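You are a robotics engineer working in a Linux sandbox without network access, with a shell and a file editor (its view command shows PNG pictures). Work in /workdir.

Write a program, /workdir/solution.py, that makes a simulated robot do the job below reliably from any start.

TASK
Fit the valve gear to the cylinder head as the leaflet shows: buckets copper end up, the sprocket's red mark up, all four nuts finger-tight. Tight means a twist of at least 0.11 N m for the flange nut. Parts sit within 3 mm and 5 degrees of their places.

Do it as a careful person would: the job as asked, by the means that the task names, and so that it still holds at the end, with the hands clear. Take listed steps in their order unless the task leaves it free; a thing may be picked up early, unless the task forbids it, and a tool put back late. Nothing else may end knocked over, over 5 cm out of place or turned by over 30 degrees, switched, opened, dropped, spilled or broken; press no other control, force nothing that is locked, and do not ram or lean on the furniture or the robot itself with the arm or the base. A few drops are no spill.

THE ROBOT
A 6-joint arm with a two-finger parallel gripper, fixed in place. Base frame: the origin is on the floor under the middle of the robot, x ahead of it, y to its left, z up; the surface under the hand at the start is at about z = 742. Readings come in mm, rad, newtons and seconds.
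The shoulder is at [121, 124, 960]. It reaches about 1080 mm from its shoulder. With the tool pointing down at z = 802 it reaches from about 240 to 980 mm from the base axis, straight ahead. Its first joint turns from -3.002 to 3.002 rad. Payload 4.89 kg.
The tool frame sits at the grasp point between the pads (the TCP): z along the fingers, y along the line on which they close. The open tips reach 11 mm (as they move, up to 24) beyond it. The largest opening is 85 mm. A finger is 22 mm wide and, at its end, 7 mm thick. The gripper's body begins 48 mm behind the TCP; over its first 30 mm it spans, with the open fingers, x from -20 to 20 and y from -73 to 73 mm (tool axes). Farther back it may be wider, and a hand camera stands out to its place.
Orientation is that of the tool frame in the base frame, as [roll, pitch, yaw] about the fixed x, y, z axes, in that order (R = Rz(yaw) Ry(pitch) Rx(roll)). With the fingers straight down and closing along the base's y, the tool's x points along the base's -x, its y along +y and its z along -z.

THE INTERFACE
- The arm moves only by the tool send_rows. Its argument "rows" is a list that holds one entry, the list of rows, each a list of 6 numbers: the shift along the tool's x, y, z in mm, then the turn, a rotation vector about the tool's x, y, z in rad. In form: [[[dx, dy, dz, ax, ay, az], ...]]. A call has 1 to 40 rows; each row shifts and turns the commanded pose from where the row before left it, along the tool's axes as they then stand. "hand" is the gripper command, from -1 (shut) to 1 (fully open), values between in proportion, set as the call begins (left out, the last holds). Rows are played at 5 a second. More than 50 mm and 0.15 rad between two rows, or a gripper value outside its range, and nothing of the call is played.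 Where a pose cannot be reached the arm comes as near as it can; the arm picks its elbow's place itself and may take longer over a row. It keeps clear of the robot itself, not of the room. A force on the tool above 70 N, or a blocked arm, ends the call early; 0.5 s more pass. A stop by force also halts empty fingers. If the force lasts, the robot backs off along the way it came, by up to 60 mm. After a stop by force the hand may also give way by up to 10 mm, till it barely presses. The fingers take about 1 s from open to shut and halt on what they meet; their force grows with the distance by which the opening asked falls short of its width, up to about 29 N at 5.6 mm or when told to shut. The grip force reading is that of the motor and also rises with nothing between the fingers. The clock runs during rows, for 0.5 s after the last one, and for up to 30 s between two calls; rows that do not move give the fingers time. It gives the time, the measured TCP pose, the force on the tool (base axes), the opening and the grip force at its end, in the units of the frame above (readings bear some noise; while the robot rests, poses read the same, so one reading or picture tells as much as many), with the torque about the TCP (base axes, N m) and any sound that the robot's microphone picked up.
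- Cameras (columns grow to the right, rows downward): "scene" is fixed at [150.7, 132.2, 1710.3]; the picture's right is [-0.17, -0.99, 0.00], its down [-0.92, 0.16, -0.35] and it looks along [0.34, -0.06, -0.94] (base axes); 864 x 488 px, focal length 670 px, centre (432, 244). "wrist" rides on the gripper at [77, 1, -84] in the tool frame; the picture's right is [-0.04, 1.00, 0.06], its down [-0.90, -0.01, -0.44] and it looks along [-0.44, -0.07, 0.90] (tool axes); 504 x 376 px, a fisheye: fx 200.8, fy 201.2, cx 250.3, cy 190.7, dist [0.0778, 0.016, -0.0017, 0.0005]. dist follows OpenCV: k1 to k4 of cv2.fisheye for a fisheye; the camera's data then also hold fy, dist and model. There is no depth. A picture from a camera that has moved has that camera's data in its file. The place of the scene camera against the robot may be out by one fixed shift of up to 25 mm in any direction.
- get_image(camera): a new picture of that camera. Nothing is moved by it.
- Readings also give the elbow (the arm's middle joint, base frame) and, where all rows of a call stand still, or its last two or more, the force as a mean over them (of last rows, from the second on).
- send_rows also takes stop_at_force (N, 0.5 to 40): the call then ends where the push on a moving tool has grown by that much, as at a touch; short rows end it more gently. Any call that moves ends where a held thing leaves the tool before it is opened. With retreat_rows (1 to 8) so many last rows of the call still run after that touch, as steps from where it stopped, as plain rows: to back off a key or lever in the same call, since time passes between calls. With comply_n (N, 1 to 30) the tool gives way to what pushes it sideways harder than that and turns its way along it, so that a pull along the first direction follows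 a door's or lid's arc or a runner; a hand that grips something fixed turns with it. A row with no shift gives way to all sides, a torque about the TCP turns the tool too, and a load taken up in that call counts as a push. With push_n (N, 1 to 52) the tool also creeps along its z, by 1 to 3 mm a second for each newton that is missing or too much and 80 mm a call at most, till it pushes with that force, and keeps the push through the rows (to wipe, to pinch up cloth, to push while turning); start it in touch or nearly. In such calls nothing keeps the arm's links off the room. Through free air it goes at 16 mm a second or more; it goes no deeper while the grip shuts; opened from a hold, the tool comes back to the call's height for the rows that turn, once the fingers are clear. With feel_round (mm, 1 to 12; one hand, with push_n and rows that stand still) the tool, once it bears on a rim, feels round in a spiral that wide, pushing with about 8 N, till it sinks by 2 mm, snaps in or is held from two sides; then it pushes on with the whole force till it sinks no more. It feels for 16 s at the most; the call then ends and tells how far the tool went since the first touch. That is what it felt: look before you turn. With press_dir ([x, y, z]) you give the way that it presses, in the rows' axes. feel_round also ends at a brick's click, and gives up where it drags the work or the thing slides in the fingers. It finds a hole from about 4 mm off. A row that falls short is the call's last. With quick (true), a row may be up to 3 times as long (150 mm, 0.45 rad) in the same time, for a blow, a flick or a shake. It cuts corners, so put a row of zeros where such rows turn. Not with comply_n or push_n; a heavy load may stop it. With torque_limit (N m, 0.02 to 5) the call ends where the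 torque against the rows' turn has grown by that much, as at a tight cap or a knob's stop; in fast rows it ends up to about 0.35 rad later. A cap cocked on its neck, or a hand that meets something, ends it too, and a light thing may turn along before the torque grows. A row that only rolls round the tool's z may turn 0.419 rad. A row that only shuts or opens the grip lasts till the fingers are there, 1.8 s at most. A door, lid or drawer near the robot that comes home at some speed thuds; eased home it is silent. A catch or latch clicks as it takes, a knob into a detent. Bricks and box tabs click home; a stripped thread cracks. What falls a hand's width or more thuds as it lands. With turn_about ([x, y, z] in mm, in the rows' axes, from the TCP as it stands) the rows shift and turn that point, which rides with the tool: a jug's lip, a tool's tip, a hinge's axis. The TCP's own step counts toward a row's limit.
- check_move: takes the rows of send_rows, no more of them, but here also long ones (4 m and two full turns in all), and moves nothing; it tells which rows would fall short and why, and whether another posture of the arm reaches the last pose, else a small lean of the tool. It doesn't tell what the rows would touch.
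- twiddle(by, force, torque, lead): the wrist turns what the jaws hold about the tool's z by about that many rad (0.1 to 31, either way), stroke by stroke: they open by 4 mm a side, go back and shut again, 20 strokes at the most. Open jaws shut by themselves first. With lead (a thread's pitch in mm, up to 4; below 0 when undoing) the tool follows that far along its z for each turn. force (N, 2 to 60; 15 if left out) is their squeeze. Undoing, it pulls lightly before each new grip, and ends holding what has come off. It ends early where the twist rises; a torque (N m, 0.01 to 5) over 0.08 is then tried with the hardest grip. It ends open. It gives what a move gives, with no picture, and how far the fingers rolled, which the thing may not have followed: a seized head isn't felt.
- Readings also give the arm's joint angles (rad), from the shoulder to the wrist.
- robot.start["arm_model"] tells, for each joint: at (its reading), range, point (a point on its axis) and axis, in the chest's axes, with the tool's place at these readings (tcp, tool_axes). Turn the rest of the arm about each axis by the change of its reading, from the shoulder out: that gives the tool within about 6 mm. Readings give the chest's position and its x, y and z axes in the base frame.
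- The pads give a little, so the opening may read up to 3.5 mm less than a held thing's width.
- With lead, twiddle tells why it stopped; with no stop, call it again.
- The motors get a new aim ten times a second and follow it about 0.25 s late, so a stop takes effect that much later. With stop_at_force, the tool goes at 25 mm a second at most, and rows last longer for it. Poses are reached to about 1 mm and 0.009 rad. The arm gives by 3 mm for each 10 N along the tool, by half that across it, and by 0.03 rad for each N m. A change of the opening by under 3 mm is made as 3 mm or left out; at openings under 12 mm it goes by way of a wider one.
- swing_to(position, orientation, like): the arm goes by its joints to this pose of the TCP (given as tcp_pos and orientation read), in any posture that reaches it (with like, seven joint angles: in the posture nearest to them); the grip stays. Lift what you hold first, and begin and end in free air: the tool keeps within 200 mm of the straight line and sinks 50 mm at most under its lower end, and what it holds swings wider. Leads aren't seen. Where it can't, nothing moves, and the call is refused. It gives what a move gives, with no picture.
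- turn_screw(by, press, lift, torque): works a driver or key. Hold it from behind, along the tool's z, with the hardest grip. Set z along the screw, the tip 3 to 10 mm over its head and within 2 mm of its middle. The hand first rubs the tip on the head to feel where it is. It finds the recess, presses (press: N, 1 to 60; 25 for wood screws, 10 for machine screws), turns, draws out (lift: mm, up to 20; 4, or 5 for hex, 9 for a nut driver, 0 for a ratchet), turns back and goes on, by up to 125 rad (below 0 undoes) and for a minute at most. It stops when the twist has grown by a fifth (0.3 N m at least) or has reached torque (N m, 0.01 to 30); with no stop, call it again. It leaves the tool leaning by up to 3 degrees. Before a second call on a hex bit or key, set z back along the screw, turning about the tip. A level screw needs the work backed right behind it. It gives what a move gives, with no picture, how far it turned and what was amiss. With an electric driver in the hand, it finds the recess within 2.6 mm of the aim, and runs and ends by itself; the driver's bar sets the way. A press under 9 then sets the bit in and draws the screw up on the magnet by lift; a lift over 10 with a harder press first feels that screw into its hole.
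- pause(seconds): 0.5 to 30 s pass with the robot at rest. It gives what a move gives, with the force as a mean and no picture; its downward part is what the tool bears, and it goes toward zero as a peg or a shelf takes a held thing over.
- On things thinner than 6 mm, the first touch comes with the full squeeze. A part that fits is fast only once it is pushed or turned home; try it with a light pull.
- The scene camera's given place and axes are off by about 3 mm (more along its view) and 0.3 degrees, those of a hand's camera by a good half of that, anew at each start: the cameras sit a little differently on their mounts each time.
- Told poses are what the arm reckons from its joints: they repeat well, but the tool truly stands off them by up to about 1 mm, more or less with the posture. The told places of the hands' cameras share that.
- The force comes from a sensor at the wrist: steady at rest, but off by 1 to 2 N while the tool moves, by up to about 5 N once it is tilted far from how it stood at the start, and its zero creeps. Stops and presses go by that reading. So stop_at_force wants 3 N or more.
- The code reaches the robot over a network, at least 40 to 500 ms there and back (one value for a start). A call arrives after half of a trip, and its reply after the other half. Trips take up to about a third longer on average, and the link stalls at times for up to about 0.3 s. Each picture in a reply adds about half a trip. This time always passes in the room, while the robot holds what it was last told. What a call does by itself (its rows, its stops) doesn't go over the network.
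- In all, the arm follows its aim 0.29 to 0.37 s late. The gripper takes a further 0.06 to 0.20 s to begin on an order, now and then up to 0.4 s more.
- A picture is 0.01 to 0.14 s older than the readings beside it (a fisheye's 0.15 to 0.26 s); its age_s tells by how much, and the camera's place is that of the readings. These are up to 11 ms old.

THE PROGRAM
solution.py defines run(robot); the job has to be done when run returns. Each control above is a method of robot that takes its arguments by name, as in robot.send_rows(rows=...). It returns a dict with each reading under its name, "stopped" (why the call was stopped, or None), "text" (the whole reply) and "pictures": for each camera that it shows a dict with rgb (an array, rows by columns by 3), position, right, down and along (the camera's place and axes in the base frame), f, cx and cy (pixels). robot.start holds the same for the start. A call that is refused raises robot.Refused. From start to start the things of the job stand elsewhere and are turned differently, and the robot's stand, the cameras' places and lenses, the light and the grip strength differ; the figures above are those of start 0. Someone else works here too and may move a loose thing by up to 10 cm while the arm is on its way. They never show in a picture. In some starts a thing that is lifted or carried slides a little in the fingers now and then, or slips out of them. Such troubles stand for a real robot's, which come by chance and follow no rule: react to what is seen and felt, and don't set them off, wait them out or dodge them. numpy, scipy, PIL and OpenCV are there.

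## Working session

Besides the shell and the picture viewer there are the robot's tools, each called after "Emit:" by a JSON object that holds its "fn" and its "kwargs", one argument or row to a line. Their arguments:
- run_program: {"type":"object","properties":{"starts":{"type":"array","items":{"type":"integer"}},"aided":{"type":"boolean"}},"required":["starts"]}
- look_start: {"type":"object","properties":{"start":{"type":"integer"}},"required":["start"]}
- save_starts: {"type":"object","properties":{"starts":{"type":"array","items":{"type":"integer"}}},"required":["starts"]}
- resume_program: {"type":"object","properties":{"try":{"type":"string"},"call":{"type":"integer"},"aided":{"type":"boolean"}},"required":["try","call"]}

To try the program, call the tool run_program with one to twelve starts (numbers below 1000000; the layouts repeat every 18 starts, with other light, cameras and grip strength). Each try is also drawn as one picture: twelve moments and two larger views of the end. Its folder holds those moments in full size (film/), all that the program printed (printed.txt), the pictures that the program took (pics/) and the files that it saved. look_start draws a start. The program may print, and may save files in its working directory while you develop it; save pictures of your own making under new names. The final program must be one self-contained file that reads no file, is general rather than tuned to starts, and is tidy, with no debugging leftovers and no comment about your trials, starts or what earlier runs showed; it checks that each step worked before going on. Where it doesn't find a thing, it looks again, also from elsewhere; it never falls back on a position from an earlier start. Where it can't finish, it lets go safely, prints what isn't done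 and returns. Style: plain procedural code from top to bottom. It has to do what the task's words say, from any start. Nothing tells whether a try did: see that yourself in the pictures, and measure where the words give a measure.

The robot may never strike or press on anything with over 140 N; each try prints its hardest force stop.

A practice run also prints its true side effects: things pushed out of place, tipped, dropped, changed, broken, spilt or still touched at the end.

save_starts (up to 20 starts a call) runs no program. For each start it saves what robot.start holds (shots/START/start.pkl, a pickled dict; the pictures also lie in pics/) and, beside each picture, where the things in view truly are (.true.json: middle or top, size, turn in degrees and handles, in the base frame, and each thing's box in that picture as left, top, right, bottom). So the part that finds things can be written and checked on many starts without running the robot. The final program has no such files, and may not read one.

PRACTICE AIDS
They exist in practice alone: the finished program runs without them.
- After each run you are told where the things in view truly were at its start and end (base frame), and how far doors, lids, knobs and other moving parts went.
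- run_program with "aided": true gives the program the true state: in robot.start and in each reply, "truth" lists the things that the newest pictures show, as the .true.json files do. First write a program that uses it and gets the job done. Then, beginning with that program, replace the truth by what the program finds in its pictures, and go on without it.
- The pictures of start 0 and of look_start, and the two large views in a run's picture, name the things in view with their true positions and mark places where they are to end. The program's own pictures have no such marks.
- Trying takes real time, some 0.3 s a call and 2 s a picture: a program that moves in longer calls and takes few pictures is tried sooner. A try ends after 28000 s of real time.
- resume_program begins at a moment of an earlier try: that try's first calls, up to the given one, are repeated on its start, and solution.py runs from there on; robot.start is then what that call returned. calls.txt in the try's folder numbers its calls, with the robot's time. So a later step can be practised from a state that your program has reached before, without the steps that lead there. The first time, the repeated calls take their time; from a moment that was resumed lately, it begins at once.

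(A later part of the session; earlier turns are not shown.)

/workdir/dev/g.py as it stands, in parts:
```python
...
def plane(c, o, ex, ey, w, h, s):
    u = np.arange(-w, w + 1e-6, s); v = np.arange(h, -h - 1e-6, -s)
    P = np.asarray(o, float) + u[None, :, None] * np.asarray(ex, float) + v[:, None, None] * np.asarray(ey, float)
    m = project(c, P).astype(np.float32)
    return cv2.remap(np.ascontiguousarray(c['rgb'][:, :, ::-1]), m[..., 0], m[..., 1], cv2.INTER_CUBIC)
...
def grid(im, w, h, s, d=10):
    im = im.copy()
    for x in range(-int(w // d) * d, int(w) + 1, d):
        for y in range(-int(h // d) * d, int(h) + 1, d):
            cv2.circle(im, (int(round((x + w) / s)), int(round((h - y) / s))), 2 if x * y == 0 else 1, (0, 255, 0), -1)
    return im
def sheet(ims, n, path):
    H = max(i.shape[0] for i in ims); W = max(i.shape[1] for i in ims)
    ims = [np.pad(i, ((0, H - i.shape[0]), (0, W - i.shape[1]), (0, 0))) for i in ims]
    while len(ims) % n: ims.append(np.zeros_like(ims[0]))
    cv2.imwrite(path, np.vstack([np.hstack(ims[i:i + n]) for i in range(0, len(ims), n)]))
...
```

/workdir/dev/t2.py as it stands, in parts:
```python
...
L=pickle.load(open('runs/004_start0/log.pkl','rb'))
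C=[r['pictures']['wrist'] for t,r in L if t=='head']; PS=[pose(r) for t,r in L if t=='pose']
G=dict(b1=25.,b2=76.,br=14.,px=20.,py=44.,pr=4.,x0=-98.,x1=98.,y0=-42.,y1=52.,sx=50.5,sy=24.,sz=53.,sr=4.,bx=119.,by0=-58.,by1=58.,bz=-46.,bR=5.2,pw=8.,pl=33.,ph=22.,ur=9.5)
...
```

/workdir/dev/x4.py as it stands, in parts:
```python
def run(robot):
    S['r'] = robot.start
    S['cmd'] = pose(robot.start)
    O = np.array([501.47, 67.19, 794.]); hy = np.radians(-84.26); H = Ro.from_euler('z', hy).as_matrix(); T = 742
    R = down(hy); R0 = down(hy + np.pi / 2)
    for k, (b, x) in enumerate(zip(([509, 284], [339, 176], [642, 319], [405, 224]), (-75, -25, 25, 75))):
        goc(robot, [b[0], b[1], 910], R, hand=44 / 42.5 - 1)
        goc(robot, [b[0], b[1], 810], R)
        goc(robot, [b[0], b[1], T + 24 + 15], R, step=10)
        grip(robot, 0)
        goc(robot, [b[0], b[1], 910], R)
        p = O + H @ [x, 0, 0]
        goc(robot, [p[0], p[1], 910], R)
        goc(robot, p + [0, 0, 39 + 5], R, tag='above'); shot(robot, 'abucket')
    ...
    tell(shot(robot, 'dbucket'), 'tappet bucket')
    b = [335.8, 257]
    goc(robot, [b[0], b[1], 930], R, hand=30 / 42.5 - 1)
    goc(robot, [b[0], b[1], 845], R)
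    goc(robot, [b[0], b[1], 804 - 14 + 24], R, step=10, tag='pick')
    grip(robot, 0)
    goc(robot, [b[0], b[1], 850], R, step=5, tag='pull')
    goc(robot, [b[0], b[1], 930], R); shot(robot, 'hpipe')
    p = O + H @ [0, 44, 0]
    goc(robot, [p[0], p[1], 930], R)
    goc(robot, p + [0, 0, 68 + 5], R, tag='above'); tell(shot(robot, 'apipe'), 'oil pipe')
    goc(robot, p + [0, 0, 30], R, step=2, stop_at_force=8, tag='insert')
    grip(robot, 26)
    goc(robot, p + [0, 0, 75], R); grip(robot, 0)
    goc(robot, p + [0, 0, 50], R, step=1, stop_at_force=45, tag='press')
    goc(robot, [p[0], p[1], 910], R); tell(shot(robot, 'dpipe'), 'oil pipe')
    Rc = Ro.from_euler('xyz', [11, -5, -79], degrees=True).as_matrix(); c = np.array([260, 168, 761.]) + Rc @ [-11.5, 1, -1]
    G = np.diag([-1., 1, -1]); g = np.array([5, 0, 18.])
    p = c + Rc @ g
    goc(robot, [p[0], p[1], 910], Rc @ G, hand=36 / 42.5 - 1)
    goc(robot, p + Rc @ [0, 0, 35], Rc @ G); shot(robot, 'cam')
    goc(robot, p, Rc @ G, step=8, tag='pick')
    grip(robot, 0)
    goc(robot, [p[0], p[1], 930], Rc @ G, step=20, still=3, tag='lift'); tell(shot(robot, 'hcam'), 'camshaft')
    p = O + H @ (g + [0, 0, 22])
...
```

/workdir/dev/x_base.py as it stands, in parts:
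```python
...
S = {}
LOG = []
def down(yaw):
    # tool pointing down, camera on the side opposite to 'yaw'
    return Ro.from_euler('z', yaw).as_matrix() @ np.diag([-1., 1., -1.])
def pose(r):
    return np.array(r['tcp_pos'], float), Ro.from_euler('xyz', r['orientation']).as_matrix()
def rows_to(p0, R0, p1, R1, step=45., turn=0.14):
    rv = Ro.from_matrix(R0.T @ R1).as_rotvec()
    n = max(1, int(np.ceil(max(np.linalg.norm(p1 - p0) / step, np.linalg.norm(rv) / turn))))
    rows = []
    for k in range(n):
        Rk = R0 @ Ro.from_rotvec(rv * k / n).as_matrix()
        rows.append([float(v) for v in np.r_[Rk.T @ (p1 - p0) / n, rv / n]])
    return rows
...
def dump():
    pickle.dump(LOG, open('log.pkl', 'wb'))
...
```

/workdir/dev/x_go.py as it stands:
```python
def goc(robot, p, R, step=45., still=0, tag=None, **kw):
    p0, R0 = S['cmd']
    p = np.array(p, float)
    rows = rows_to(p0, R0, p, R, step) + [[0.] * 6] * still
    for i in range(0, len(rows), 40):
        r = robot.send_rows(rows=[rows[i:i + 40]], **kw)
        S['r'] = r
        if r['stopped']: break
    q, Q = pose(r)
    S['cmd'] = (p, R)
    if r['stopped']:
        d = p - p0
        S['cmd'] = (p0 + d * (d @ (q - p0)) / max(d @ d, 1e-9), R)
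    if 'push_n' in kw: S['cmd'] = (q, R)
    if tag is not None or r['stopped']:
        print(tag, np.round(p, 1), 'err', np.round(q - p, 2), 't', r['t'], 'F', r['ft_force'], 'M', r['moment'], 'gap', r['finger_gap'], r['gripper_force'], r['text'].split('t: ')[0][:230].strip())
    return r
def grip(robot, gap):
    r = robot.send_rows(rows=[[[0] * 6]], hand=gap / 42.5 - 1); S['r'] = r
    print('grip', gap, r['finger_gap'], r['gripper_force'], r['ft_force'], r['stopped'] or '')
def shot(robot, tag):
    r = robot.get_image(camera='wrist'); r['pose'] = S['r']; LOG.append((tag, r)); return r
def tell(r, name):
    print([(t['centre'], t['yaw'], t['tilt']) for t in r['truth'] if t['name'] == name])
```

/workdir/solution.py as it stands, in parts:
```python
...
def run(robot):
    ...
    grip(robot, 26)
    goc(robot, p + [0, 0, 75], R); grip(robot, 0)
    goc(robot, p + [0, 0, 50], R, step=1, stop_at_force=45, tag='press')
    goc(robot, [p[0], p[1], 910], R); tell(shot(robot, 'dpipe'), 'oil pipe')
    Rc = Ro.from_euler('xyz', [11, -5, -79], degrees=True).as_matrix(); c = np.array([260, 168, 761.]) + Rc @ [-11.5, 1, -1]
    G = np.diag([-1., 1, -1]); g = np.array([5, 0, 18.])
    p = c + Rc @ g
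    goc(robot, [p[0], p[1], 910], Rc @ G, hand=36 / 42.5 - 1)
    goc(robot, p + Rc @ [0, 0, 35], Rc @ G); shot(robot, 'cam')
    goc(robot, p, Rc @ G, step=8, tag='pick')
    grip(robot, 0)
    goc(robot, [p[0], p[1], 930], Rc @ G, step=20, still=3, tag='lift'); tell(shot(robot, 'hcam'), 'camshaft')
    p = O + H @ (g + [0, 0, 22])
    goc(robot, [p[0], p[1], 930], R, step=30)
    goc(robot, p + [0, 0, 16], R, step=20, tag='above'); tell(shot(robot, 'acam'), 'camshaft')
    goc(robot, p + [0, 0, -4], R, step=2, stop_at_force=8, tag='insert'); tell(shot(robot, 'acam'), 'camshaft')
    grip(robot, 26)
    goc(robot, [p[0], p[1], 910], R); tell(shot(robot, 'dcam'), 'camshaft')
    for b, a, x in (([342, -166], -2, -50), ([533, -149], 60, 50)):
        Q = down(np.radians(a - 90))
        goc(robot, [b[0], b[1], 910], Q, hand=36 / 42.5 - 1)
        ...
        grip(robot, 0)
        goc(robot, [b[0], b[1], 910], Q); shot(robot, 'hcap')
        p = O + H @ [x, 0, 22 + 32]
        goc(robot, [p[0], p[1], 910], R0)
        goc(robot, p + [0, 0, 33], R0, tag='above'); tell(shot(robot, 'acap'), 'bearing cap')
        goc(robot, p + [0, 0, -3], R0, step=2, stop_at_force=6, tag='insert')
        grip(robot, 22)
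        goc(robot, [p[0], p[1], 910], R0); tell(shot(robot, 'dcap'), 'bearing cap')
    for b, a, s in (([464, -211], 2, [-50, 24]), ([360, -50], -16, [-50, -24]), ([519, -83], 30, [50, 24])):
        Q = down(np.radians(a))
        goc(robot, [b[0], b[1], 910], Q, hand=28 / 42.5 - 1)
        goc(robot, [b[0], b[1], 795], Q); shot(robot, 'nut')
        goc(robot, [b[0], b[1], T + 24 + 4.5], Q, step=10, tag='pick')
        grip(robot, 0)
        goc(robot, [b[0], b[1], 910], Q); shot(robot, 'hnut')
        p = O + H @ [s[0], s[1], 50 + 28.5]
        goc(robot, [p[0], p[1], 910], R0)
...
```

Emit:
{"fn": "run_program", "kwargs": {
  "starts": [0],
  "aided": true
}}

```text
start 0: the program crashed; ended at 98 s after 60 calls; force stops 0; side effects: none; picture: runs/006_start0/film.png
truly, at the start (base frame, mm): tappet bucket middle [509.0, 284.0, 755.0], turned -87.0 degrees; tappet bucket middle [339.0, 176.0, 755.0], turned 149.0 degrees; tappet bucket middle [642.0, 319.0, 755.0], turned 133.0 degrees; tappet bucket middle [405.0, 224.0, 755.0], turned -165.0 degrees; camshaft middle [260.0, 168.0, 761.0], turned -79.0 degrees; bearing cap middle [342.0, -166.0, 751.0], turned 178.0 degrees; bearing cap middle [533.0, -149.0, 751.0], turned -120.0 degrees; oil pipe middle [337.0, 257.0, 775.0], turned -84.0 degrees; flange nut middle [464.0, -211.0, 749.0], turned -178.0 degrees; flange nut middle [382.0, 32.0, 749.0], turned 95.0 degrees; flange nut middle [519.0, -83.0, 749.0], turned 90.0 degrees; flange nut middle [360.0, -50.0, 749.0], turned 104.0 degrees; valve gear leaflet middle [758.0, 54.0, 875.0], turned -100.0 degrees; scrap tray middle [497.0, -323.0, 757.0], turned -48.0 degrees; filter cover middle [366.0, -365.0, 777.0], turned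 -105.0 degrees
truly, at the end (base frame, mm): tappet bucket middle [493.0, 142.0, 789.0], turned -89.0 degrees; tappet bucket middle [285.0, 185.0, 755.0], turned 24.0 degrees; tappet bucket middle [503.0, 43.0, 789.0], turned 128.0 degrees; tappet bucket middle [508.0, -8.0, 789.0], turned -162.0 degrees; camshaft middle [260.0, 168.0, 761.0], turned -79.0 degrees; bearing cap middle [342.0, -166.0, 751.0], turned 178.0 degrees; bearing cap middle [533.0, -149.0, 751.0], turned -120.0 degrees; oil pipe middle [545.0, 71.0, 809.0], turned -84.0 degrees; flange nut middle [382.0, 32.0, 749.0], turned 95.0 degrees; flange nut middle [519.0, -83.0, 749.0], turned 90.0 degrees; flange nut middle [360.0, -50.0, 749.0], turned 104.0 degrees; valve gear leaflet middle [758.0, 54.0, 875.0], turned -100.0 degrees; large yellow gear middle [428.0, 395.0, 749.0], turned -53.0 degrees; pillar nut middle [523.0, 446.0, 749.0], turned -48.0 degrees; scrap tray middle [497.0, -323.0, 757.0], turned -48.0 degrees
3 0.0 [-0.3, 0.7, 0.9] 
grip 0 25.7 28.7 [-0.4, 0.4, -0.2] 
None [339. 176. 910.] err [-0.9 -0.3  0. ] t 27.4 F [0.7, 1.2, 0.0] M [-0.16, 0.08, 0.0] gap 0.0 14.5 
above [499.   92.1 838. ] err [-0.67  0.24 -0.2 ] t 30.7 F [0.1, 0.4, 1.2] M [-0.05, 0.03, 0.01] gap 0.0 23.9 
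insert [499.   92.1 819.5] err [-0.67  0.44 -0.9 ] t 34.1 F [0.1, 1.2, 1.3] M [-0.16, 0.02, 0.01] gap 0.0 23.3 
grip 36 36.0 0.0 [0.4, 1.1, 1.0] 
grip 0 25.7 28.5 [-0.5, 0.1, 1.5] 
above [504.   42.3 838. ] err [-0.77 -0.12 -0.3 ] t 49.5 F [0.1, 0.5, 0.2] M [-0.08, 0.01, 0.01] gap 25.7 29.1 
insert [504.   42.3 819.5] err [-0.67 -0.52 -1.4 ] t 52.9 F [-0.1, 1.0, 0.8] M [-0.16, 0.0, 0.0] gap 25.7 28.9 
grip 36 36.3 0.0 [-0.2, 0.7, 0.9] 
grip 0 25.7 28.6 [-0.3, 0.1, 0.4] 
above [509.   -7.4 838. ] err [-0.67 -0.87 -0.8 ] t 67.5 F [0.1, 0.5, -0.7] M [-0.06, 0.02, 0.02] gap 25.7 28.2 
insert [509.   -7.4 819.5] err [-0.77 -1.07 -1.1 ] t 71.0 F [0.3, 0.9, -0.3] M [-0.12, 0.03, 0.02] gap 25.7 29.1 
grip 36 36.3 0.1 [-0.2, 0.8, 0.0] 
[([493.0, 142.0, 789.0], -89.0, 0), ([285.0, 185.0, 755.0], 24.0, 90), ([503.0, 43.0, 789.0], 128.0, 0), ([508.0, -8.0, 789.0], -162.0, 0)]
pick [335.8 257.  814. ] err [-1.1 -0.6 -1.4] t 80.3 F [0.2, 0.4, 0.8] M [-0.05, 0.02, 0.02] gap 30.4 0.1 
grip 0 12.5 28.3 [3.0, 0.9, 0.8] 
pull [335.8 257.  850. ] err [-1.2 -0.6 -1.5] t 84.6 F [-0.4, 1.3, -0.3] M [-0.18, -0.06, -0.01] gap 11.9 28.9 
above [545.2  71.6 867. ] err [-1.15  0.01 -1.6 ] t 90.0 F [-0.3, 0.4, 0.1] M [-0.04, -0.05, 0.02] gap 11.9 28.8 
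[([544.0, 72.0, 825.0], -84.0, 0)]
insert [545.2  71.6 824. ] err [-0.25 -0.49 25.2 ] t 93.6 F [-0.1, 0.5, 1.4] M [-0.14, -0.04, 0.01] gap 11.9 28.8 
grip 26 26.1 0.0 [-0.2, 0.5, 0.6] 
grip 0 0.0 22.7 [0.3, 0.0, -0.1] 
Traceback (most recent call last):
  File "solution.py", line 93, in run
    goc(robot, p + [0, 0, 50], R, step=1, stop_at_force=45, tag='press')
    ~~~^^^^^^^^^^^^^^^^^^^^^^^^^^^^^^^^^^^^^^^^^^^^^^^^^^^^^^^^^^^^^^^^^
  File "solution.py", line 43, in goc
    r = robot.send_rows(rows=[rows[i:i + 40]], **kw)
Refused: 45 is not a number from 0.5 to 40
```

```bash
cd /workdir; head -75 runs/006_start0/printed.txt | cut -c1-330
```

```text
grip 0 26.1 29.3 [-0.3, 0.5, 1.1] 
above [494.  141.8 838. ] err [-0.77 -0.11  0.1 ] t 12.6 F [0.0, 1.3, 0.4] M [-0.19, 0.01, 0.02] gap 26.1 28.8 
insert [494.  141.8 819.5] err [-0.27 -0.01 -0.3 ] t 15.9 F [0.0, 0.8, 0.6] M [-0.1, 0.0, 0.01] gap 26.1 28.8 
grip 36 36.3 0.0 [-0.3, 0.7, 0.9] 
grip 0 25.7 28.7 [-0.4, 0.4, -0.2] 
None [339. 176. 910.] err [-0.9 -0.3  0. ] t 27.4 F [0.7, 1.2, 0.0] M [-0.16, 0.08, 0.0] gap 0.0 14.5 
above [499.   92.1 838. ] err [-0.67  0.24 -0.2 ] t 30.7 F [0.1, 0.4, 1.2] M [-0.05, 0.03, 0.01] gap 0.0 23.9 
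insert [499.   92.1 819.5] err [-0.67  0.44 -0.9 ] t 34.1 F [0.1, 1.2, 1.3] M [-0.16, 0.02, 0.01] gap 0.0 23.3 
grip 36 36.0 0.0 [0.4, 1.1, 1.0] 
grip 0 25.7 28.5 [-0.5, 0.1, 1.5] 
above [504.   42.3 838. ] err [-0.77 -0.12 -0.3 ] t 49.5 F [0.1, 0.5, 0.2] M [-0.08, 0.01, 0.01] gap 25.7 29.1 
insert [504.   42.3 819.5] err [-0.67 -0.52 -1.4 ] t 52.9 F [-0.1, 1.0, 0.8] M [-0.16, 0.0, 0.0] gap 25.7 28.9 
grip 36 36.3 0.0 [-0.2, 0.7, 0.9] 
grip 0 25.7 28.6 [-0.3, 0.1, 0.4] 
above [509.   -7.4 838. ] err [-0.67 -0.87 -0.8 ] t 67.5 F [0.1, 0.5, -0.7] M [-0.06, 0.02, 0.02] gap 25.7 28.2 
insert [509.   -7.4 819.5] err [-0.77 -1.07 -1.1 ] t 71.0 F [0.3, 0.9, -0.3] M [-0.12, 0.03, 0.02] gap 25.7 29.1 
grip 36 36.3 0.1 [-0.2, 0.8, 0.0] 
[([493.0, 142.0, 789.0], -89.0, 0), ([285.0, 185.0, 755.0], 24.0, 90), ([503.0, 43.0, 789.0], 128.0, 0), ([508.0, -8.0, 789.0], -162.0, 0)]
pick [335.8 257.  814. ] err [-1.1 -0.6 -1.4] t 80.3 F [0.2, 0.4, 0.8] M [-0.05, 0.02, 0.02] gap 30.4 0.1 
grip 0 12.5 28.3 [3.0, 0.9, 0.8] 
pull [335.8 257.  850. ] err [-1.2 -0.6 -1.5] t 84.6 F [-0.4, 1.3, -0.3] M [-0.18, -0.06, -0.01] gap 11.9 28.9 
above [545.2  71.6 867. ] err [-1.15  0.01 -1.6 ] t 90.0 F [-0.3, 0.4, 0.1] M [-0.04, -0.05, 0.02] gap 11.9 28.8 
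[([544.0, 72.0, 825.0], -84.0, 0)]
insert [545.2  71.6 824. ] err [-0.25 -0.49 25.2 ] t 93.6 F [-0.1, 0.5, 1.4] M [-0.14, -0.04, 0.01] gap 11.9 28.8 
grip 26 26.1 0.0 [-0.2, 0.5, 0.6] 
grip 0 0.0 22.7 [0.3, 0.0, -0.1] 
Traceback (most recent call last):
  File "solution.py", line 93, in run
    goc(robot, p + [0, 0, 50], R, step=1, stop_at_force=45, tag='press')
    ~~~^^^^^^^^^^^^^^^^^^^^^^^^^^^^^^^^^^^^^^^^^^^^^^^^^^^^^^^^^^^^^^^^^
  File "solution.py", line 43, in goc
    r = robot.send_rows(rows=[rows[i:i + 40]], **kw)
Refused: 45 is not a number from 0.5 to 40
```

```bash
cd /workdir; cat runs/006_start0/calls.txt | sed -n '12,17p;56,62p' | cut -c1-300; python3 - <<'EOF'
s=open('dev/x_go.py').read()
s=s.replace("r['text'].split('t: ')[0][:230].strip()","(r['stopped'] or '')[:70]")
open('dev/x_go.py','w').write(s)
s=open('dev/x4.py').read()
a=s.index("    for k, (b, x) in enumerate"); b=s.index("    goc(robot, p + [0, 0, 50], R, step=1")
s=s[:a]+"    p = O + H @ [0, 44, 0]\n    S['cmd'] = (p + [0, 0, 75], R)\n"+s[b:]
s=s.replace('stop_at_force=45','stop_at_force=40')
s=s.replace("    Rc = Ro.from_euler('xyz'","""    goc(robot, [285, 185, 900], R0, hand=44 / 42.5 - 1); goc(robot, [285, 185, 820], R0); shot(robot, 'lying')
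    goc(robot, [345, 185, 820], R0); shot(robot, 'lying'); goc(robot, [285, 185, 820], R0)
    goc(robot, [287, 185, 776], R0, step=5, stop_at_force=5); grip(robot, 0); goc(robot, [287, 185, 860], R0); goc(robot, [420, 260, 860], R0); goc(robot, [420, 260, 777], R0); grip(robot, 44); goc(robot, [420, 260, 820], R0); shot(robot, 'lying'); goc(robot, [480, 260, 820], R0); shot(robot, 'lying'); goc(robot, [420, 260, 900], R0)
    Rc = Ro.from_euler('xyz'""")
open('dev/x4b.py','w').write(s)
EOF
cat dev/x_base.py dev/x_go.py dev/x4b.py > solution.py
```

```text
12 20.8 s send_rows
13 22.3 s send_rows
14 23.9 s send_rows
15 25.6 s send_rows
16 27.4 s send_rows
17 29.4 s send_rows
56 93.6 s send_rows
57 95.2 s send_rows
58 96.3 s send_rows
59 97.8 s send_rows
```

Emit:
{"fn": "resume_program", "kwargs": {
  "try": "006_start0",
  "call": 59,
  "aided": true
}}

```text
start 0: the program ran to its end; ended at 590 s after 125 calls; force stops 0; side effects: none; picture: runs/007_start0/film.png
truly, at the start (base frame, mm): tappet bucket middle [509.0, 284.0, 755.0], turned -87.0 degrees; tappet bucket middle [339.0, 176.0, 755.0], turned 149.0 degrees; tappet bucket middle [642.0, 319.0, 755.0], turned 133.0 degrees; tappet bucket middle [405.0, 224.0, 755.0], turned -165.0 degrees; camshaft middle [260.0, 168.0, 761.0], turned -79.0 degrees; bearing cap middle [342.0, -166.0, 751.0], turned 178.0 degrees; bearing cap middle [533.0, -149.0, 751.0], turned -120.0 degrees; oil pipe middle [337.0, 257.0, 775.0], turned -84.0 degrees; flange nut middle [464.0, -211.0, 749.0], turned -178.0 degrees; flange nut middle [382.0, 32.0, 749.0], turned 95.0 degrees; flange nut middle [519.0, -83.0, 749.0], turned 90.0 degrees; flange nut middle [360.0, -50.0, 749.0], turned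 104.0 degrees; valve gear leaflet middle [758.0, 54.0, 875.0], turned -100.0 degrees; scrap tray middle [497.0, -323.0, 757.0], turned -48.0 degrees; filter cover middle [366.0, -365.0, 777.0], turned -105.0 degrees
truly, at the end (base frame, mm): tappet bucket middle [493.0, 142.0, 789.0], turned -89.0 degrees; tappet bucket middle [418.0, 259.0, 755.0], turned 6.0 degrees; tappet bucket middle [503.0, 43.0, 789.0], turned 128.0 degrees; tappet bucket middle [508.0, -8.0, 789.0], turned -162.0 degrees; camshaft middle [260.0, 168.0, 761.0], turned -79.0 degrees; bearing cap middle [342.0, -166.0, 751.0], turned 178.0 degrees; bearing cap middle [533.0, -149.0, 751.0], turned -120.0 degrees; oil pipe middle [545.0, 71.0, 809.0], turned -84.0 degrees; flange nut middle [382.0, 32.0, 749.0], turned 95.0 degrees; flange nut middle [530.0, 20.0, 841.0], turned 65.0 degrees; flange nut middle [472.0, 115.0, 841.0], turned -31.0 degrees; valve gear leaflet middle [758.0, 54.0, 875.0], turned -100.0 degrees; scrap tray middle [497.0, -323.0, 757.0], turned -48.0 degrees; large yellow gear middle [428.0, 395.0, 749.0], turned -53.0 degrees; filter cover middle [366.0, -365.0, 777.0], turned -105.0 degrees
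0, 749.0], -178.0, 0), ([382.0, 32.0, 749.0], 95.0, 0), ([519.0, -83.0, 749.0], 90.0, 0), ([472.0, 115.0, 845.0], 149.0, 0)]
t: 369.0
tcp_pos: [472.8, 115.0, 869.4]
orientation: [3.135, 0.002, 0.457]
 22.8 ingers rolled: 15.708
strokes: 6
[([464.0, -211.0, 749.0], -178.0, 0), ([382.0, 32.0, 749.0], 95.0, 0), ([519.0, -83.0, 749.0], 90.0, 0), ([472.0, 115.0, 842.0], -28.0, 0)]
t: 415.2
tcp_pos: [473.0, 115.0, 868.3]
orientation: [-3.135, 0.014, 3.08]
 23.1 ingers rolled: 6.737
strokes: 5
stopped: the twist at the wrist rose to the torque asked for
[([464.0, -211.0, 749.0], -178.0, 0), ([382.0, 32.0, 749.0], 95.0, 0), ([519.0, -83.0, 749.0], 90.0, 0), ([472.0, 115.0, 841.0], -31.0, 0)]
[([464.0, -211.0, 749.0], -178.0, 0), ([382.0, 32.0, 749.0], 95.0, 0), ([519.0, -83.0, 749.0], 90.0, 0), ([472.0, 115.0, 841.0], -31.0, 0)]
pick [519.  -83.  770.5] err [0.9 0.1 0.2] t 422.8 F [0.5, 1.2, 1.0] M [-0.17, 0.08, 0.02] gap 28.4 0.0 
grip 0 14.9 28.9 [0.2, 1.6, 0.8] 
above [530.4  19.8 876.5] err [ 0.15 -0.14  0.6 ] t 429.6 F [0.7, 0.6, 1.1] M [-0.09, 0.1, 0.01] gap 14.9 28.7 
[([464.0, -211.0, 749.0], -178.0, 0), ([382.0, 32.0, 749.0], 95.0, 0), ([530.0, 20.0, 855.0], 66.0, 0), ([472.0, 115.0, 841.0], -31.0, 0)]
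insert [530.4  19.8 862.5] err [-0.25 -0.14  8.1 ] t 432.4 F [0.3, 0.6, 0.8] M [-0.07, 0.12, 0.02] gap 14.9 28.4 stopped in row 8: the force on the tool changed by as much as was aske
[([464.0, -211.0, 749.0], -178.0, 0), ([382.0, 32.0, 749.0], 95.0, 0), ([530.0, 20.0, 848.0], 65.0, 0), ([472.0, 115.0, 841.0], -31.0, 0)]
t: 497.7
tcp_pos: [529.9, 20.0, 867.3]
orientation: [3.13, 0.004, 0.291]
 22.8 ingers rolled: 18.675
strokes: 7
[([464.0, -211.0, 749.0], -178.0, 0), ([382.0, 32.0, 749.0], 95.0, 0), ([530.0, 20.0, 845.0], 76.0, 0), ([472.0, 115.0, 841.0], -31.0, 0)]
t: 560.2
tcp_pos: [530.4, 20.1, 863.9]
orientation: [3.135, 0.007, 0.295]
 24.1 ingers rolled: 15.708
strokes: 6
[([464.0, -211.0, 749.0], -178.0, 0), ([382.0, 32.0, 749.0], 95.0, 0), ([530.0, 20.0, 842.0], -103.0, 0), ([472.0, 115.0, 841.0], -31.0, 0)]
t: 588.1
tcp_pos: [530.1, 20.1, 863.1]
orientation: [3.14, 0.012, 0.59]
 23.1 ingers rolled: 2.845
strokes: 3
stopped: the twist at the wrist rose to the torque asked for
[([464.0, -211.0, 749.0], -178.0, 0), ([382.0, 32.0, 749.0], 95.0, 0), ([530.0, 20.0, 841.0], 65.0, 0), ([472.0, 115.0, 841.0], -31.0, 0)]
[([464.0, -211.0, 749.0], -178.0, 0), ([382.0, 32.0, 749.0], 95.0, 0), ([530.0, 20.0, 841.0], 65.0, 0), ([472.0, 115.0, 841.0], -31.0, 0)]
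```

```bash
cd /workdir; head -52 runs/007_start0/printed.txt | cut -c1-190 | grep -v -e '^t:' -e '^orient' -e '^\[(\[4' -e '^\[(\[3'; cat > dev/t1.py <<'EOF'
from g import *
L=pickle.load(open('runs/007_start0/log.pkl','rb'))
ims=[]
for t,r in L:
    im=cv2.resize(r['pictures']['wrist']['rgb'][60:310,110:400,::-1],None,fx=1.1,fy=1.1,interpolation=cv2.INTER_CUBIC)
    cv2.putText(im,t,(5,15),0,.5,(0,255,255)); ims.append(im)
sheet(ims[:30],6,'v/a.png')
EOF
python3 dev/t1.py
```

```text
press [545.2  71.6 844. ] err [ 0.35  0.41 18.5 ] t 103.6 F [-0.4, 0.9, 1.8] M [-0.19, -0.03, 0.0] gap 0.0 23.3 stopped in row 25: the force on the tool changed by as much as was ask
[([544.0, 71.0, 809.0], -84.0, 1)]
grip 0 27.1 28.7 [-0.9, 0.7, 0.3] 
grip 44 43.9 0.1 [-0.1, 0.4, 1.1] 
pick [256.3 175.4 777.2] err [-5.06  0.43 83.75] t 135.1 F [0.4, 0.7, 0.0] M [-0.09, 0.06, 0.01] gap 36.0 0.1 
grip 0 0.0 23.0 [0.3, 0.8, 0.1] 
lift [256.3 175.4 930. ] err [-4.96  0.43 83.2 ] t 140.0 F [-0.4, 0.5, -0.9] M [-0.06, -0.07, 0.0] gap 0.0 23.2 
[([260.0, 168.0, 761.0], -79.0, 12)]
above [502.   62.2 850. ] err [-4.47  0.78 83.1 ] t 145.1 F [0.2, 0.4, 1.4] M [-0.04, 0.05, 0.02] gap 0.0 23.1 
[([260.0, 168.0, 761.0], -79.0, 12)]
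insert [502.   62.2 830. ] err [-4.67  0.78 83.  ] t 148.5 F [-0.3, 1.1, 0.6] M [-0.15, -0.04, 0.02] gap 0.0 22.8 
[([260.0, 168.0, 761.0], -79.0, 12)]
grip 26 26.1 0.0 [-0.1, 0.8, 0.6] 
[([260.0, 168.0, 761.0], -79.0, 12)]
pick [ 342. -166.  774.] err [-4.4  0.8 83.5] t 158.1 F [-0.4, 0.0, -0.3] M [0.0, -0.05, 0.02] gap 36.0 0.1 
grip 0 0.0 23.5 [-0.3, -0.3, -0.1] 
above [496.5 116.9 881. ] err [-4.97  1.06 82.5 ] t 166.8 F [-0.1, 0.9, 1.5] M [-0.11, 0.0, 0.02] gap 0.0 23.3 
insert [496.5 116.9 845. ] err [-4.47  1.16 83.2 ] t 171.8 F [-0.1, 0.6, 1.1] M [-0.08, 0.0, 0.02] gap 0.0 23.9 
grip 22 22.1 0.0 [0.1, 0.8, 0.9] 
pick [ 533. -149.  774.] err [-4.2  0.7 82.7] t 181.1 F [0.4, 0.7, 0.5] M [-0.09, 0.06, 0.03] gap 36.0 0.1 
grip 0 0.0 23.3 [0.3, 0.8, 0.5] 
above [506.5  17.4 881. ] err [-3.77  0.86 82.7 ] t 187.9 F [-0.6, 2.2, 0.5] M [-0.31, -0.08, 0.03] gap 0.0 23.8 
insert [506.5  17.4 845. ] err [-4.27  0.76 82.8 ] t 192.9 F [0.0, 0.9, 0.1] M [-0.12, 0.02, 0.02] gap 0.0 23.4 
grip 22 22.1 0.1 [0.4, 1.1, 0.4] 
pick [ 464.  -211.   770.5] err [-3.4  0.1 82.9] t 201.9 F [0.2, 0.6, 0.5] M [-0.08, 0.04, 0.02] gap 28.1 0.0 
grip 0 0.0 23.8 [0.0, 0.6, 0.3] 
above [520.3 119.3 876.5] err [-4.45  1.06 83.4 ] t 209.6 F [-0.1, 0.9, 0.2] M [-0.12, -0.01, 0.03] gap 0.0 23.2 
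insert [520.3 119.3 862.5] err [-4.55  1.16 82.6 ] t 213.8 F [0.0, 1.4, 0.1] M [-0.19, 0.0, 0.02] gap 0.0 23.5 
tcp_pos: [515.8, 120.5, 945.1]
 0.0 ingers rolled: 0.0
strokes: 0
stopped: the jaws are shut, and hold nothing
tcp_pos: [515.8, 120.5, 945.1]
 0.0 ingers rolled: 0.0
strokes: 0
stopped: the jaws are shut, and hold nothing
tcp_pos: [515.8, 120.5, 945.1]
 0.0 ingers rolled: 0.0
```

View /workdir/v/a.png

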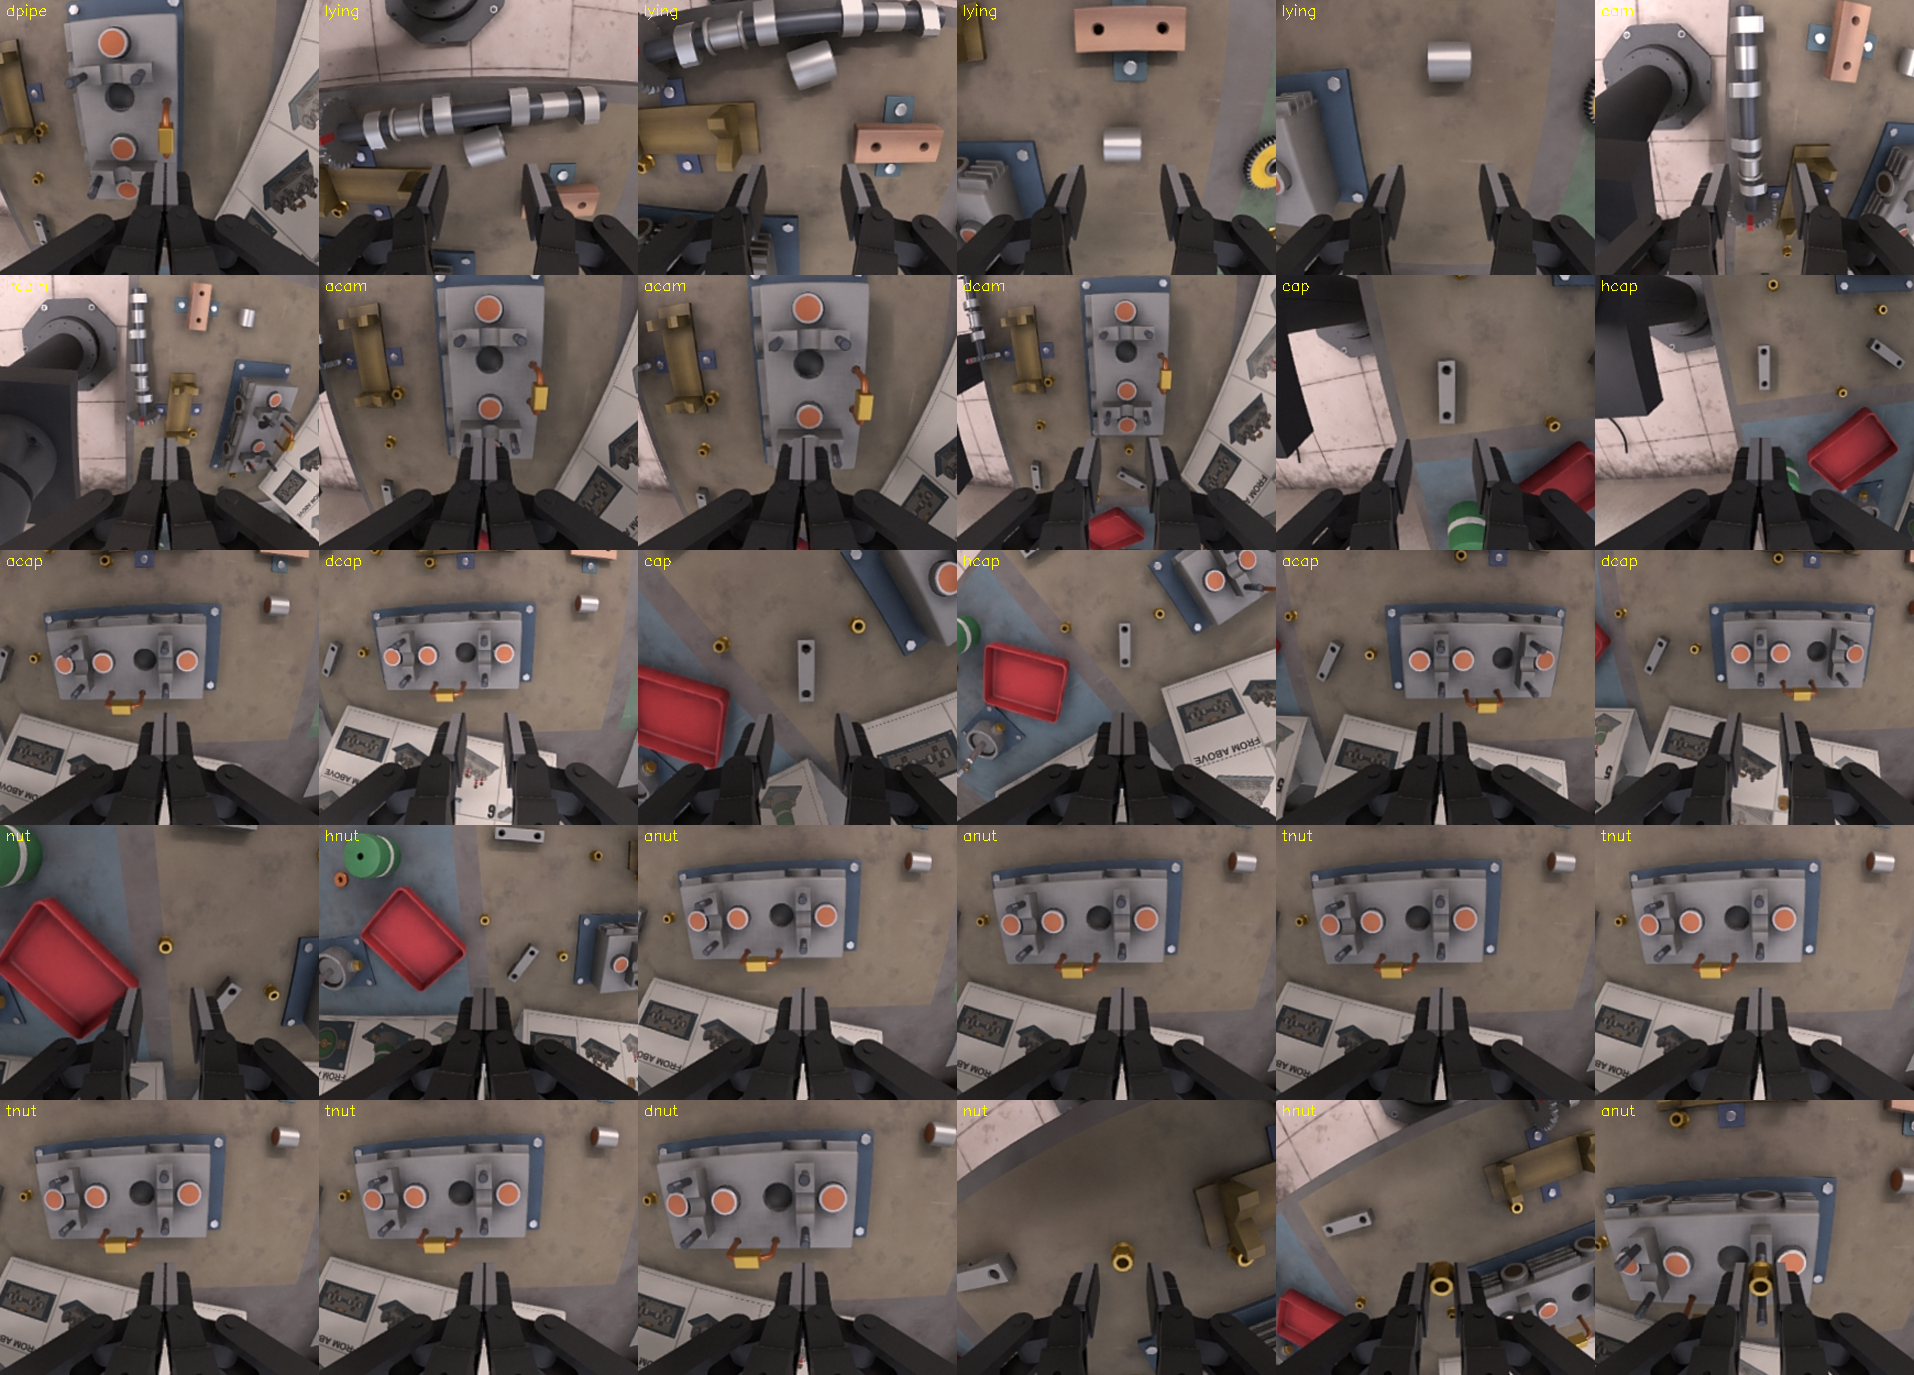

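```bash
cd /workdir; python3 - <<'EOF'
s=open('dev/x4b.py').read()
a=s.index("    p = O + H @ [0, 44, 0]"); b=s.index("    Rc = Ro.from_euler('xyz'")
s=s[:a]+s[b:]
s=s.replace("    goc(robot, p + Rc @ [0, 0, 35], Rc @ G); shot(robot, 'cam')","""    r = robot.check_move(rows=[rows_to(*S['cmd'], p, Rc @ G, step=500, turn=3)]); print(r)
    r = robot.check_move(rows=[[[0, 0, -10, 0, 0, 0]]]); print(r)
    r = robot.check_move(rows=[[[0, 0, -10, 0, 0, 0], [0, 0, 0, 0, 0, 3], [0, 0, 0, 0, 0, -3], [0, -200, 0, 0, 0, 0]]]); print(r)
    r = goc(robot, p + Rc @ [0, 0, 35], Rc @ G); print({k: v for k, v in r.items() if k not in ('truth', 'text')}); S['cmd'] = pose(r)
    R = H @ Ro.from_euler('x', -11, degrees=True).as_matrix() @ G
    Rc = Ro.from_euler('xyz', [0, -5, -79], degrees=True).as_matrix(); p = c + Rc @ g
    goc(robot, [p[0], p[1], 900], Rc @ G)
    goc(robot, p + Rc @ [0, 0, 35], Rc @ G, tag='pre'); shot(robot, 'cam')""")
s=s.replace("p = O + H @ (g + [0, 0, 22])","p = O + [0, 0, 22] + R @ G @ g")
a=s.index("    for b, a, s in (([464")
s=s[:a]+"""    for R1 in (down(0.) @ Ro.from_rotvec([1.2, 0, 0]).as_matrix(), down(0.) @ Ro.from_rotvec([0, 1.2, 0]).as_matrix()):
        goc(robot, [520, 0, 1100], R0, hand=26 / 42.5 - 1)
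        goc(robot, [450, 100, 1250], R1, tag='show'); r = robot.get_image(camera='scene'); r['pose'] = S['r']; LOG.append(('scene', r)); S['cmd'] = pose(S['r'])
    dump()
"""
open('dev/x4c.py','w').write(s)
EOF
cat dev/x_base.py dev/x_go.py dev/x4c.py > solution.py; sed -n '76,84p' runs/007_start0/calls.txt; grep -h -o '"name": "pillar nut"[^}]*' shots/*/pics/*.true.json | head -1;  grep -h -o '"name": "sealing collar"[^}]*' shots/*/pics/*.true.json | head -1
```

```text
76 125.5 s get_image
77 127.0 s send_rows
78 127.3 s get_image
79 129.0 s send_rows
80 132.1 s send_rows
81 133.5 s send_rows
82 133.7 s get_image
83 135.1 s send_rows
84 136.8 s send_rows
"name": "pillar nut", "centre": [711.0, -147.0, 746.0], "size": [17.0, 17.0, 14.0], "yaw": -130.0, "tilt": 0, "foot_top_z": [739.0, 753.0], "box": [271, 99, 282, 110]
```

Emit:
{"fn": "resume_program", "kwargs": {
  "try": "007_start0",
  "call": 79,
  "aided": true
}}

```text
start 0: the program ran to its end; ended at 207 s after 54 calls; force stops 0; side effects: none; picture: runs/008_start0/film.png
truly, at the start (base frame, mm): tappet bucket middle [509.0, 284.0, 755.0], turned -87.0 degrees; tappet bucket middle [339.0, 176.0, 755.0], turned 149.0 degrees; tappet bucket middle [642.0, 319.0, 755.0], turned 133.0 degrees; tappet bucket middle [405.0, 224.0, 755.0], turned -165.0 degrees; camshaft middle [260.0, 168.0, 761.0], turned -79.0 degrees; bearing cap middle [342.0, -166.0, 751.0], turned 178.0 degrees; bearing cap middle [533.0, -149.0, 751.0], turned -120.0 degrees; oil pipe middle [337.0, 257.0, 775.0], turned -84.0 degrees; flange nut middle [464.0, -211.0, 749.0], turned -178.0 degrees; flange nut middle [382.0, 32.0, 749.0], turned 95.0 degrees; flange nut middle [519.0, -83.0, 749.0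], turned 90.0 degrees; flange nut middle [360.0, -50.0, 749.0], turned 104.0 degrees; valve gear leaflet middle [758.0, 54.0, 875.0], turned -100.0 degrees; scrap tray middle [497.0, -323.0, 757.0], turned -48.0 degrees; filter cover middle [366.0, -365.0, 777.0], turned -105.0 degrees
truly, at the end (base frame, mm): 
 can': "row 2 (row 2: the arm would meet the robot's body; short by 15.0 mm and 0.0 rad)", "joints allow a turn about the tool's z of": [1.222, -4.712], 'chest position': [-0.0, 0.0, 959.8], 'chest axes': [[1.0, 0.0, 0.0], [0.0, 1.0, 0.0], [0.0, 0.0, 1.0]], 'pictures': {}}
pre [259.  179.  812.4] err [-0.65  0.35  0.36] t 137.0 F [0.1, 1.1, 0.3] M [-0.13, 0.03, 0.01] gap 36.0 0.1 
pick [259.6 176.1 777.6] err [0.37 0.25 0.12] t 139.4 F [-0.2, 0.5, 0.3] M [-0.05, -0.03, 0.03] gap 36.0 0.0 
grip 0 14.5 28.7 [-1.3, 0.8, -0.2] 
lift [259.6 176.1 930. ] err [-0.73  0.05 -0.1 ] t 144.3 F [0.1, 0.6, -5.4] M [0.03, 0.05, -0.01] gap 14.5 28.4 
[([260.0, 168.0, 913.0], -79.0, 11)]
above [505.4  62.6 849.7] err [ 0.01 -0.16  0.53] t 149.6 F [1.1, 0.0, -3.6] M [0.12, 0.12, 0.0] gap 14.5 28.9 
[([502.0, 55.0, 833.0], -85.0, 1)]
insert [505.4  62.6 829.7] err [-0.19 -0.06  3.03] t 153.0 F [-0.8, 1.7, 3.7] M [-0.25, 0.07, 0.07] gap 14.5 29.2 
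[([502.0, 55.0, 816.0], -85.0, 1)]
grip 26 26.1 0.1 [0.7, 1.5, 0.8] 
[([502.0, 55.0, 816.0], -84.0, 0)]
pick [ 342. -166.  774.] err [-0.9  0.   0. ] t 163.3 F [0.0, 0.6, 1.4] M [-0.08, 0.01, 0.02] gap 36.0 0.1 
grip 0 15.8 28.5 [-0.1, 0.7, 1.3] 
above [496.5 116.9 881. ] err [ 0.13 -0.54 -0.3 ] t 171.7 F [-0.1, 0.8, 0.3] M [-0.1, 0.0, 0.03] gap 15.8 29.1 
[([497.0, 116.0, 858.0], -84.0, 0), ([533.0, -149.0, 751.0], -120.0, 0)]
insert [496.5 116.9 845. ] err [-0.37 -0.14 31.  ] t 173.9 F [-0.2, 1.1, -0.3] M [-0.1, 0.04, 0.0] gap 15.8 28.5 stopped in row 5: the force on the tool changed by as much as was aske
grip 22 21.4 0.1 [0.2, 0.8, 0.6] 
[([497.0, 117.0, 825.0], -85.0, 0), ([533.0, -149.0, 751.0], -120.0, 0)]
pick [ 533. -149.  774.] err [-0.6 -0.7  0.4] t 182.7 F [0.3, 0.9, 0.0] M [-0.11, 0.05, 0.01] gap 35.6 0.1 
grip 0 15.8 29.0 [0.1, 0.5, 0.0] 
above [506.5  17.4 881. ] err [ 0.13 -0.64  0.2 ] t 189.6 F [-0.1, 0.9, -0.1] M [-0.13, -0.02, 0.03] gap 15.8 29.1 
[([497.0, 117.0, 825.0], -85.0, 0), ([507.0, 17.0, 856.0], -84.0, 0)]
insert [506.5  17.4 845. ] err [-0.77 -0.44 32.5 ] t 191.6 F [-1.1, 1.3, 0.5] M [-0.09, 0.1, 0.0] gap 15.8 28.8 stopped in row 4: the force on the tool changed by as much as was aske
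grip 22 21.4 0.0 [0.0, 1.2, 0.3] 
[([497.0, 117.0, 825.0], -85.0, 0), ([506.0, 17.0, 825.0], -84.0, 0)]
show [ 450.  100. 1250.] err [-1.1  0.8  0.2] t 200.0 F [-2.4, 0.2, -2.9] M [-0.39, -0.06, 0.3] gap 25.7 0.1 
show [ 450.  100. 1250.] err [ 1.1 -0.2  0.1] t 206.0 F [1.2, -0.1, 2.2] M [0.03, -0.17, -0.05] gap 25.7 0.1
```

```bash
cd /workdir; head -4 runs/008_start0/printed.txt | sed "s/'truth': \[.*\], 'pict/ 'pict/" | cut -c1-1100; cat > dev/t1.py <<'EOF'
from g import *
L=pickle.load(open('runs/008_start0/log.pkl','rb'))
ims=[];sc=[]
for t,r in L:
    if t=='scene':
        c=r['pictures']['scene'];p,R=pose(r['pose']); k=len(sc)
        sc.append(grid(plane(c,p-R[:,2]*90,R[:,k],-R[:,2],140,130,.4),140,130,.4)); continue
    im=cv2.resize(r['pictures']['wrist']['rgb'][40:310,110:400,::-1],None,fx=1.25,fy=1.25,interpolation=cv2.INTER_CUBIC)
    cv2.putText(im,t,(5,15),0,.5,(0,255,255)); ims.append(im)
sheet([ims[i] for i in (1,3,4,6,7,8,11,12)],4,'v/a.png'); sheet(sc,2,'v/b.png')
EOF
python3 dev/t1.py
```

```text
{'stopped': None, 'text': "would fall short: row 1 (row 1: the arm would meet the robot's body; short by 80.0 mm and 0.0 rad; another posture of the arm reaches the last pose)", 'would fall short': "row 1 (row 1: the arm would meet the robot's body; short by 80.0 mm and 0.0 rad; another posture of the arm reaches the last pose)",  'pictures': {}}
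{'stopped': None, 'text': 'every row is in reach', 'every row is in reach': '',  'pictures': {}}
{'stopped': None, 'text': 'would fall short: row 2, 3, 4 (row 2: joint 6 at its end (1 is at the shoulder); short by 1.0 mm and 1.606 rad; no clear posture reaches the last pose from here; it does with the tool turned by [0.105, -0.506, 0.052] rad about the base axes)', 'would fall short': 'row 2, 3, 4 (row 2: joint 6 at its end (1 is at the shoulder); short by 1.0 mm and 1.606 rad; no clear posture reaches the last pose from here; it does with the tool turned by [0.105, -0.506, 0.052] rad about the base axes)',  'pictures': {}}
{'stopped': None, 't': 134.3, 'tcp_pos': [252.5, 175.8, 860.4], 'orientation': [2.953, 0.084, 1.765], 'ft_force': [-0.8, 0.1, 0.9], 'moment': [-0.01, -0.08, 0.03], 'finger_gap': 36.0, 'gripper_force': 0.0, 'joint angles': [0.309, -0.496, 0.0, 2.773, 2.454, 1.676, 1.669], 'elbow': [-135.0, -55.1, 1334.1], 'out of reach, approached as far as the arm can': "row 2 (row 2: the arm would meet the robot's body; short by 15.0 mm and 0.0 rad)", "joints allow a turn about the tool's z of": [1.222, -4.712], 'chest position': [-0.0, 0.0, 959.8], 'chest axes': [[1.0, 0.0, 0.0], [0.0, 1.0, 0.0], [0.0, 0.0, 1.0]], 'pictures': {}}
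```

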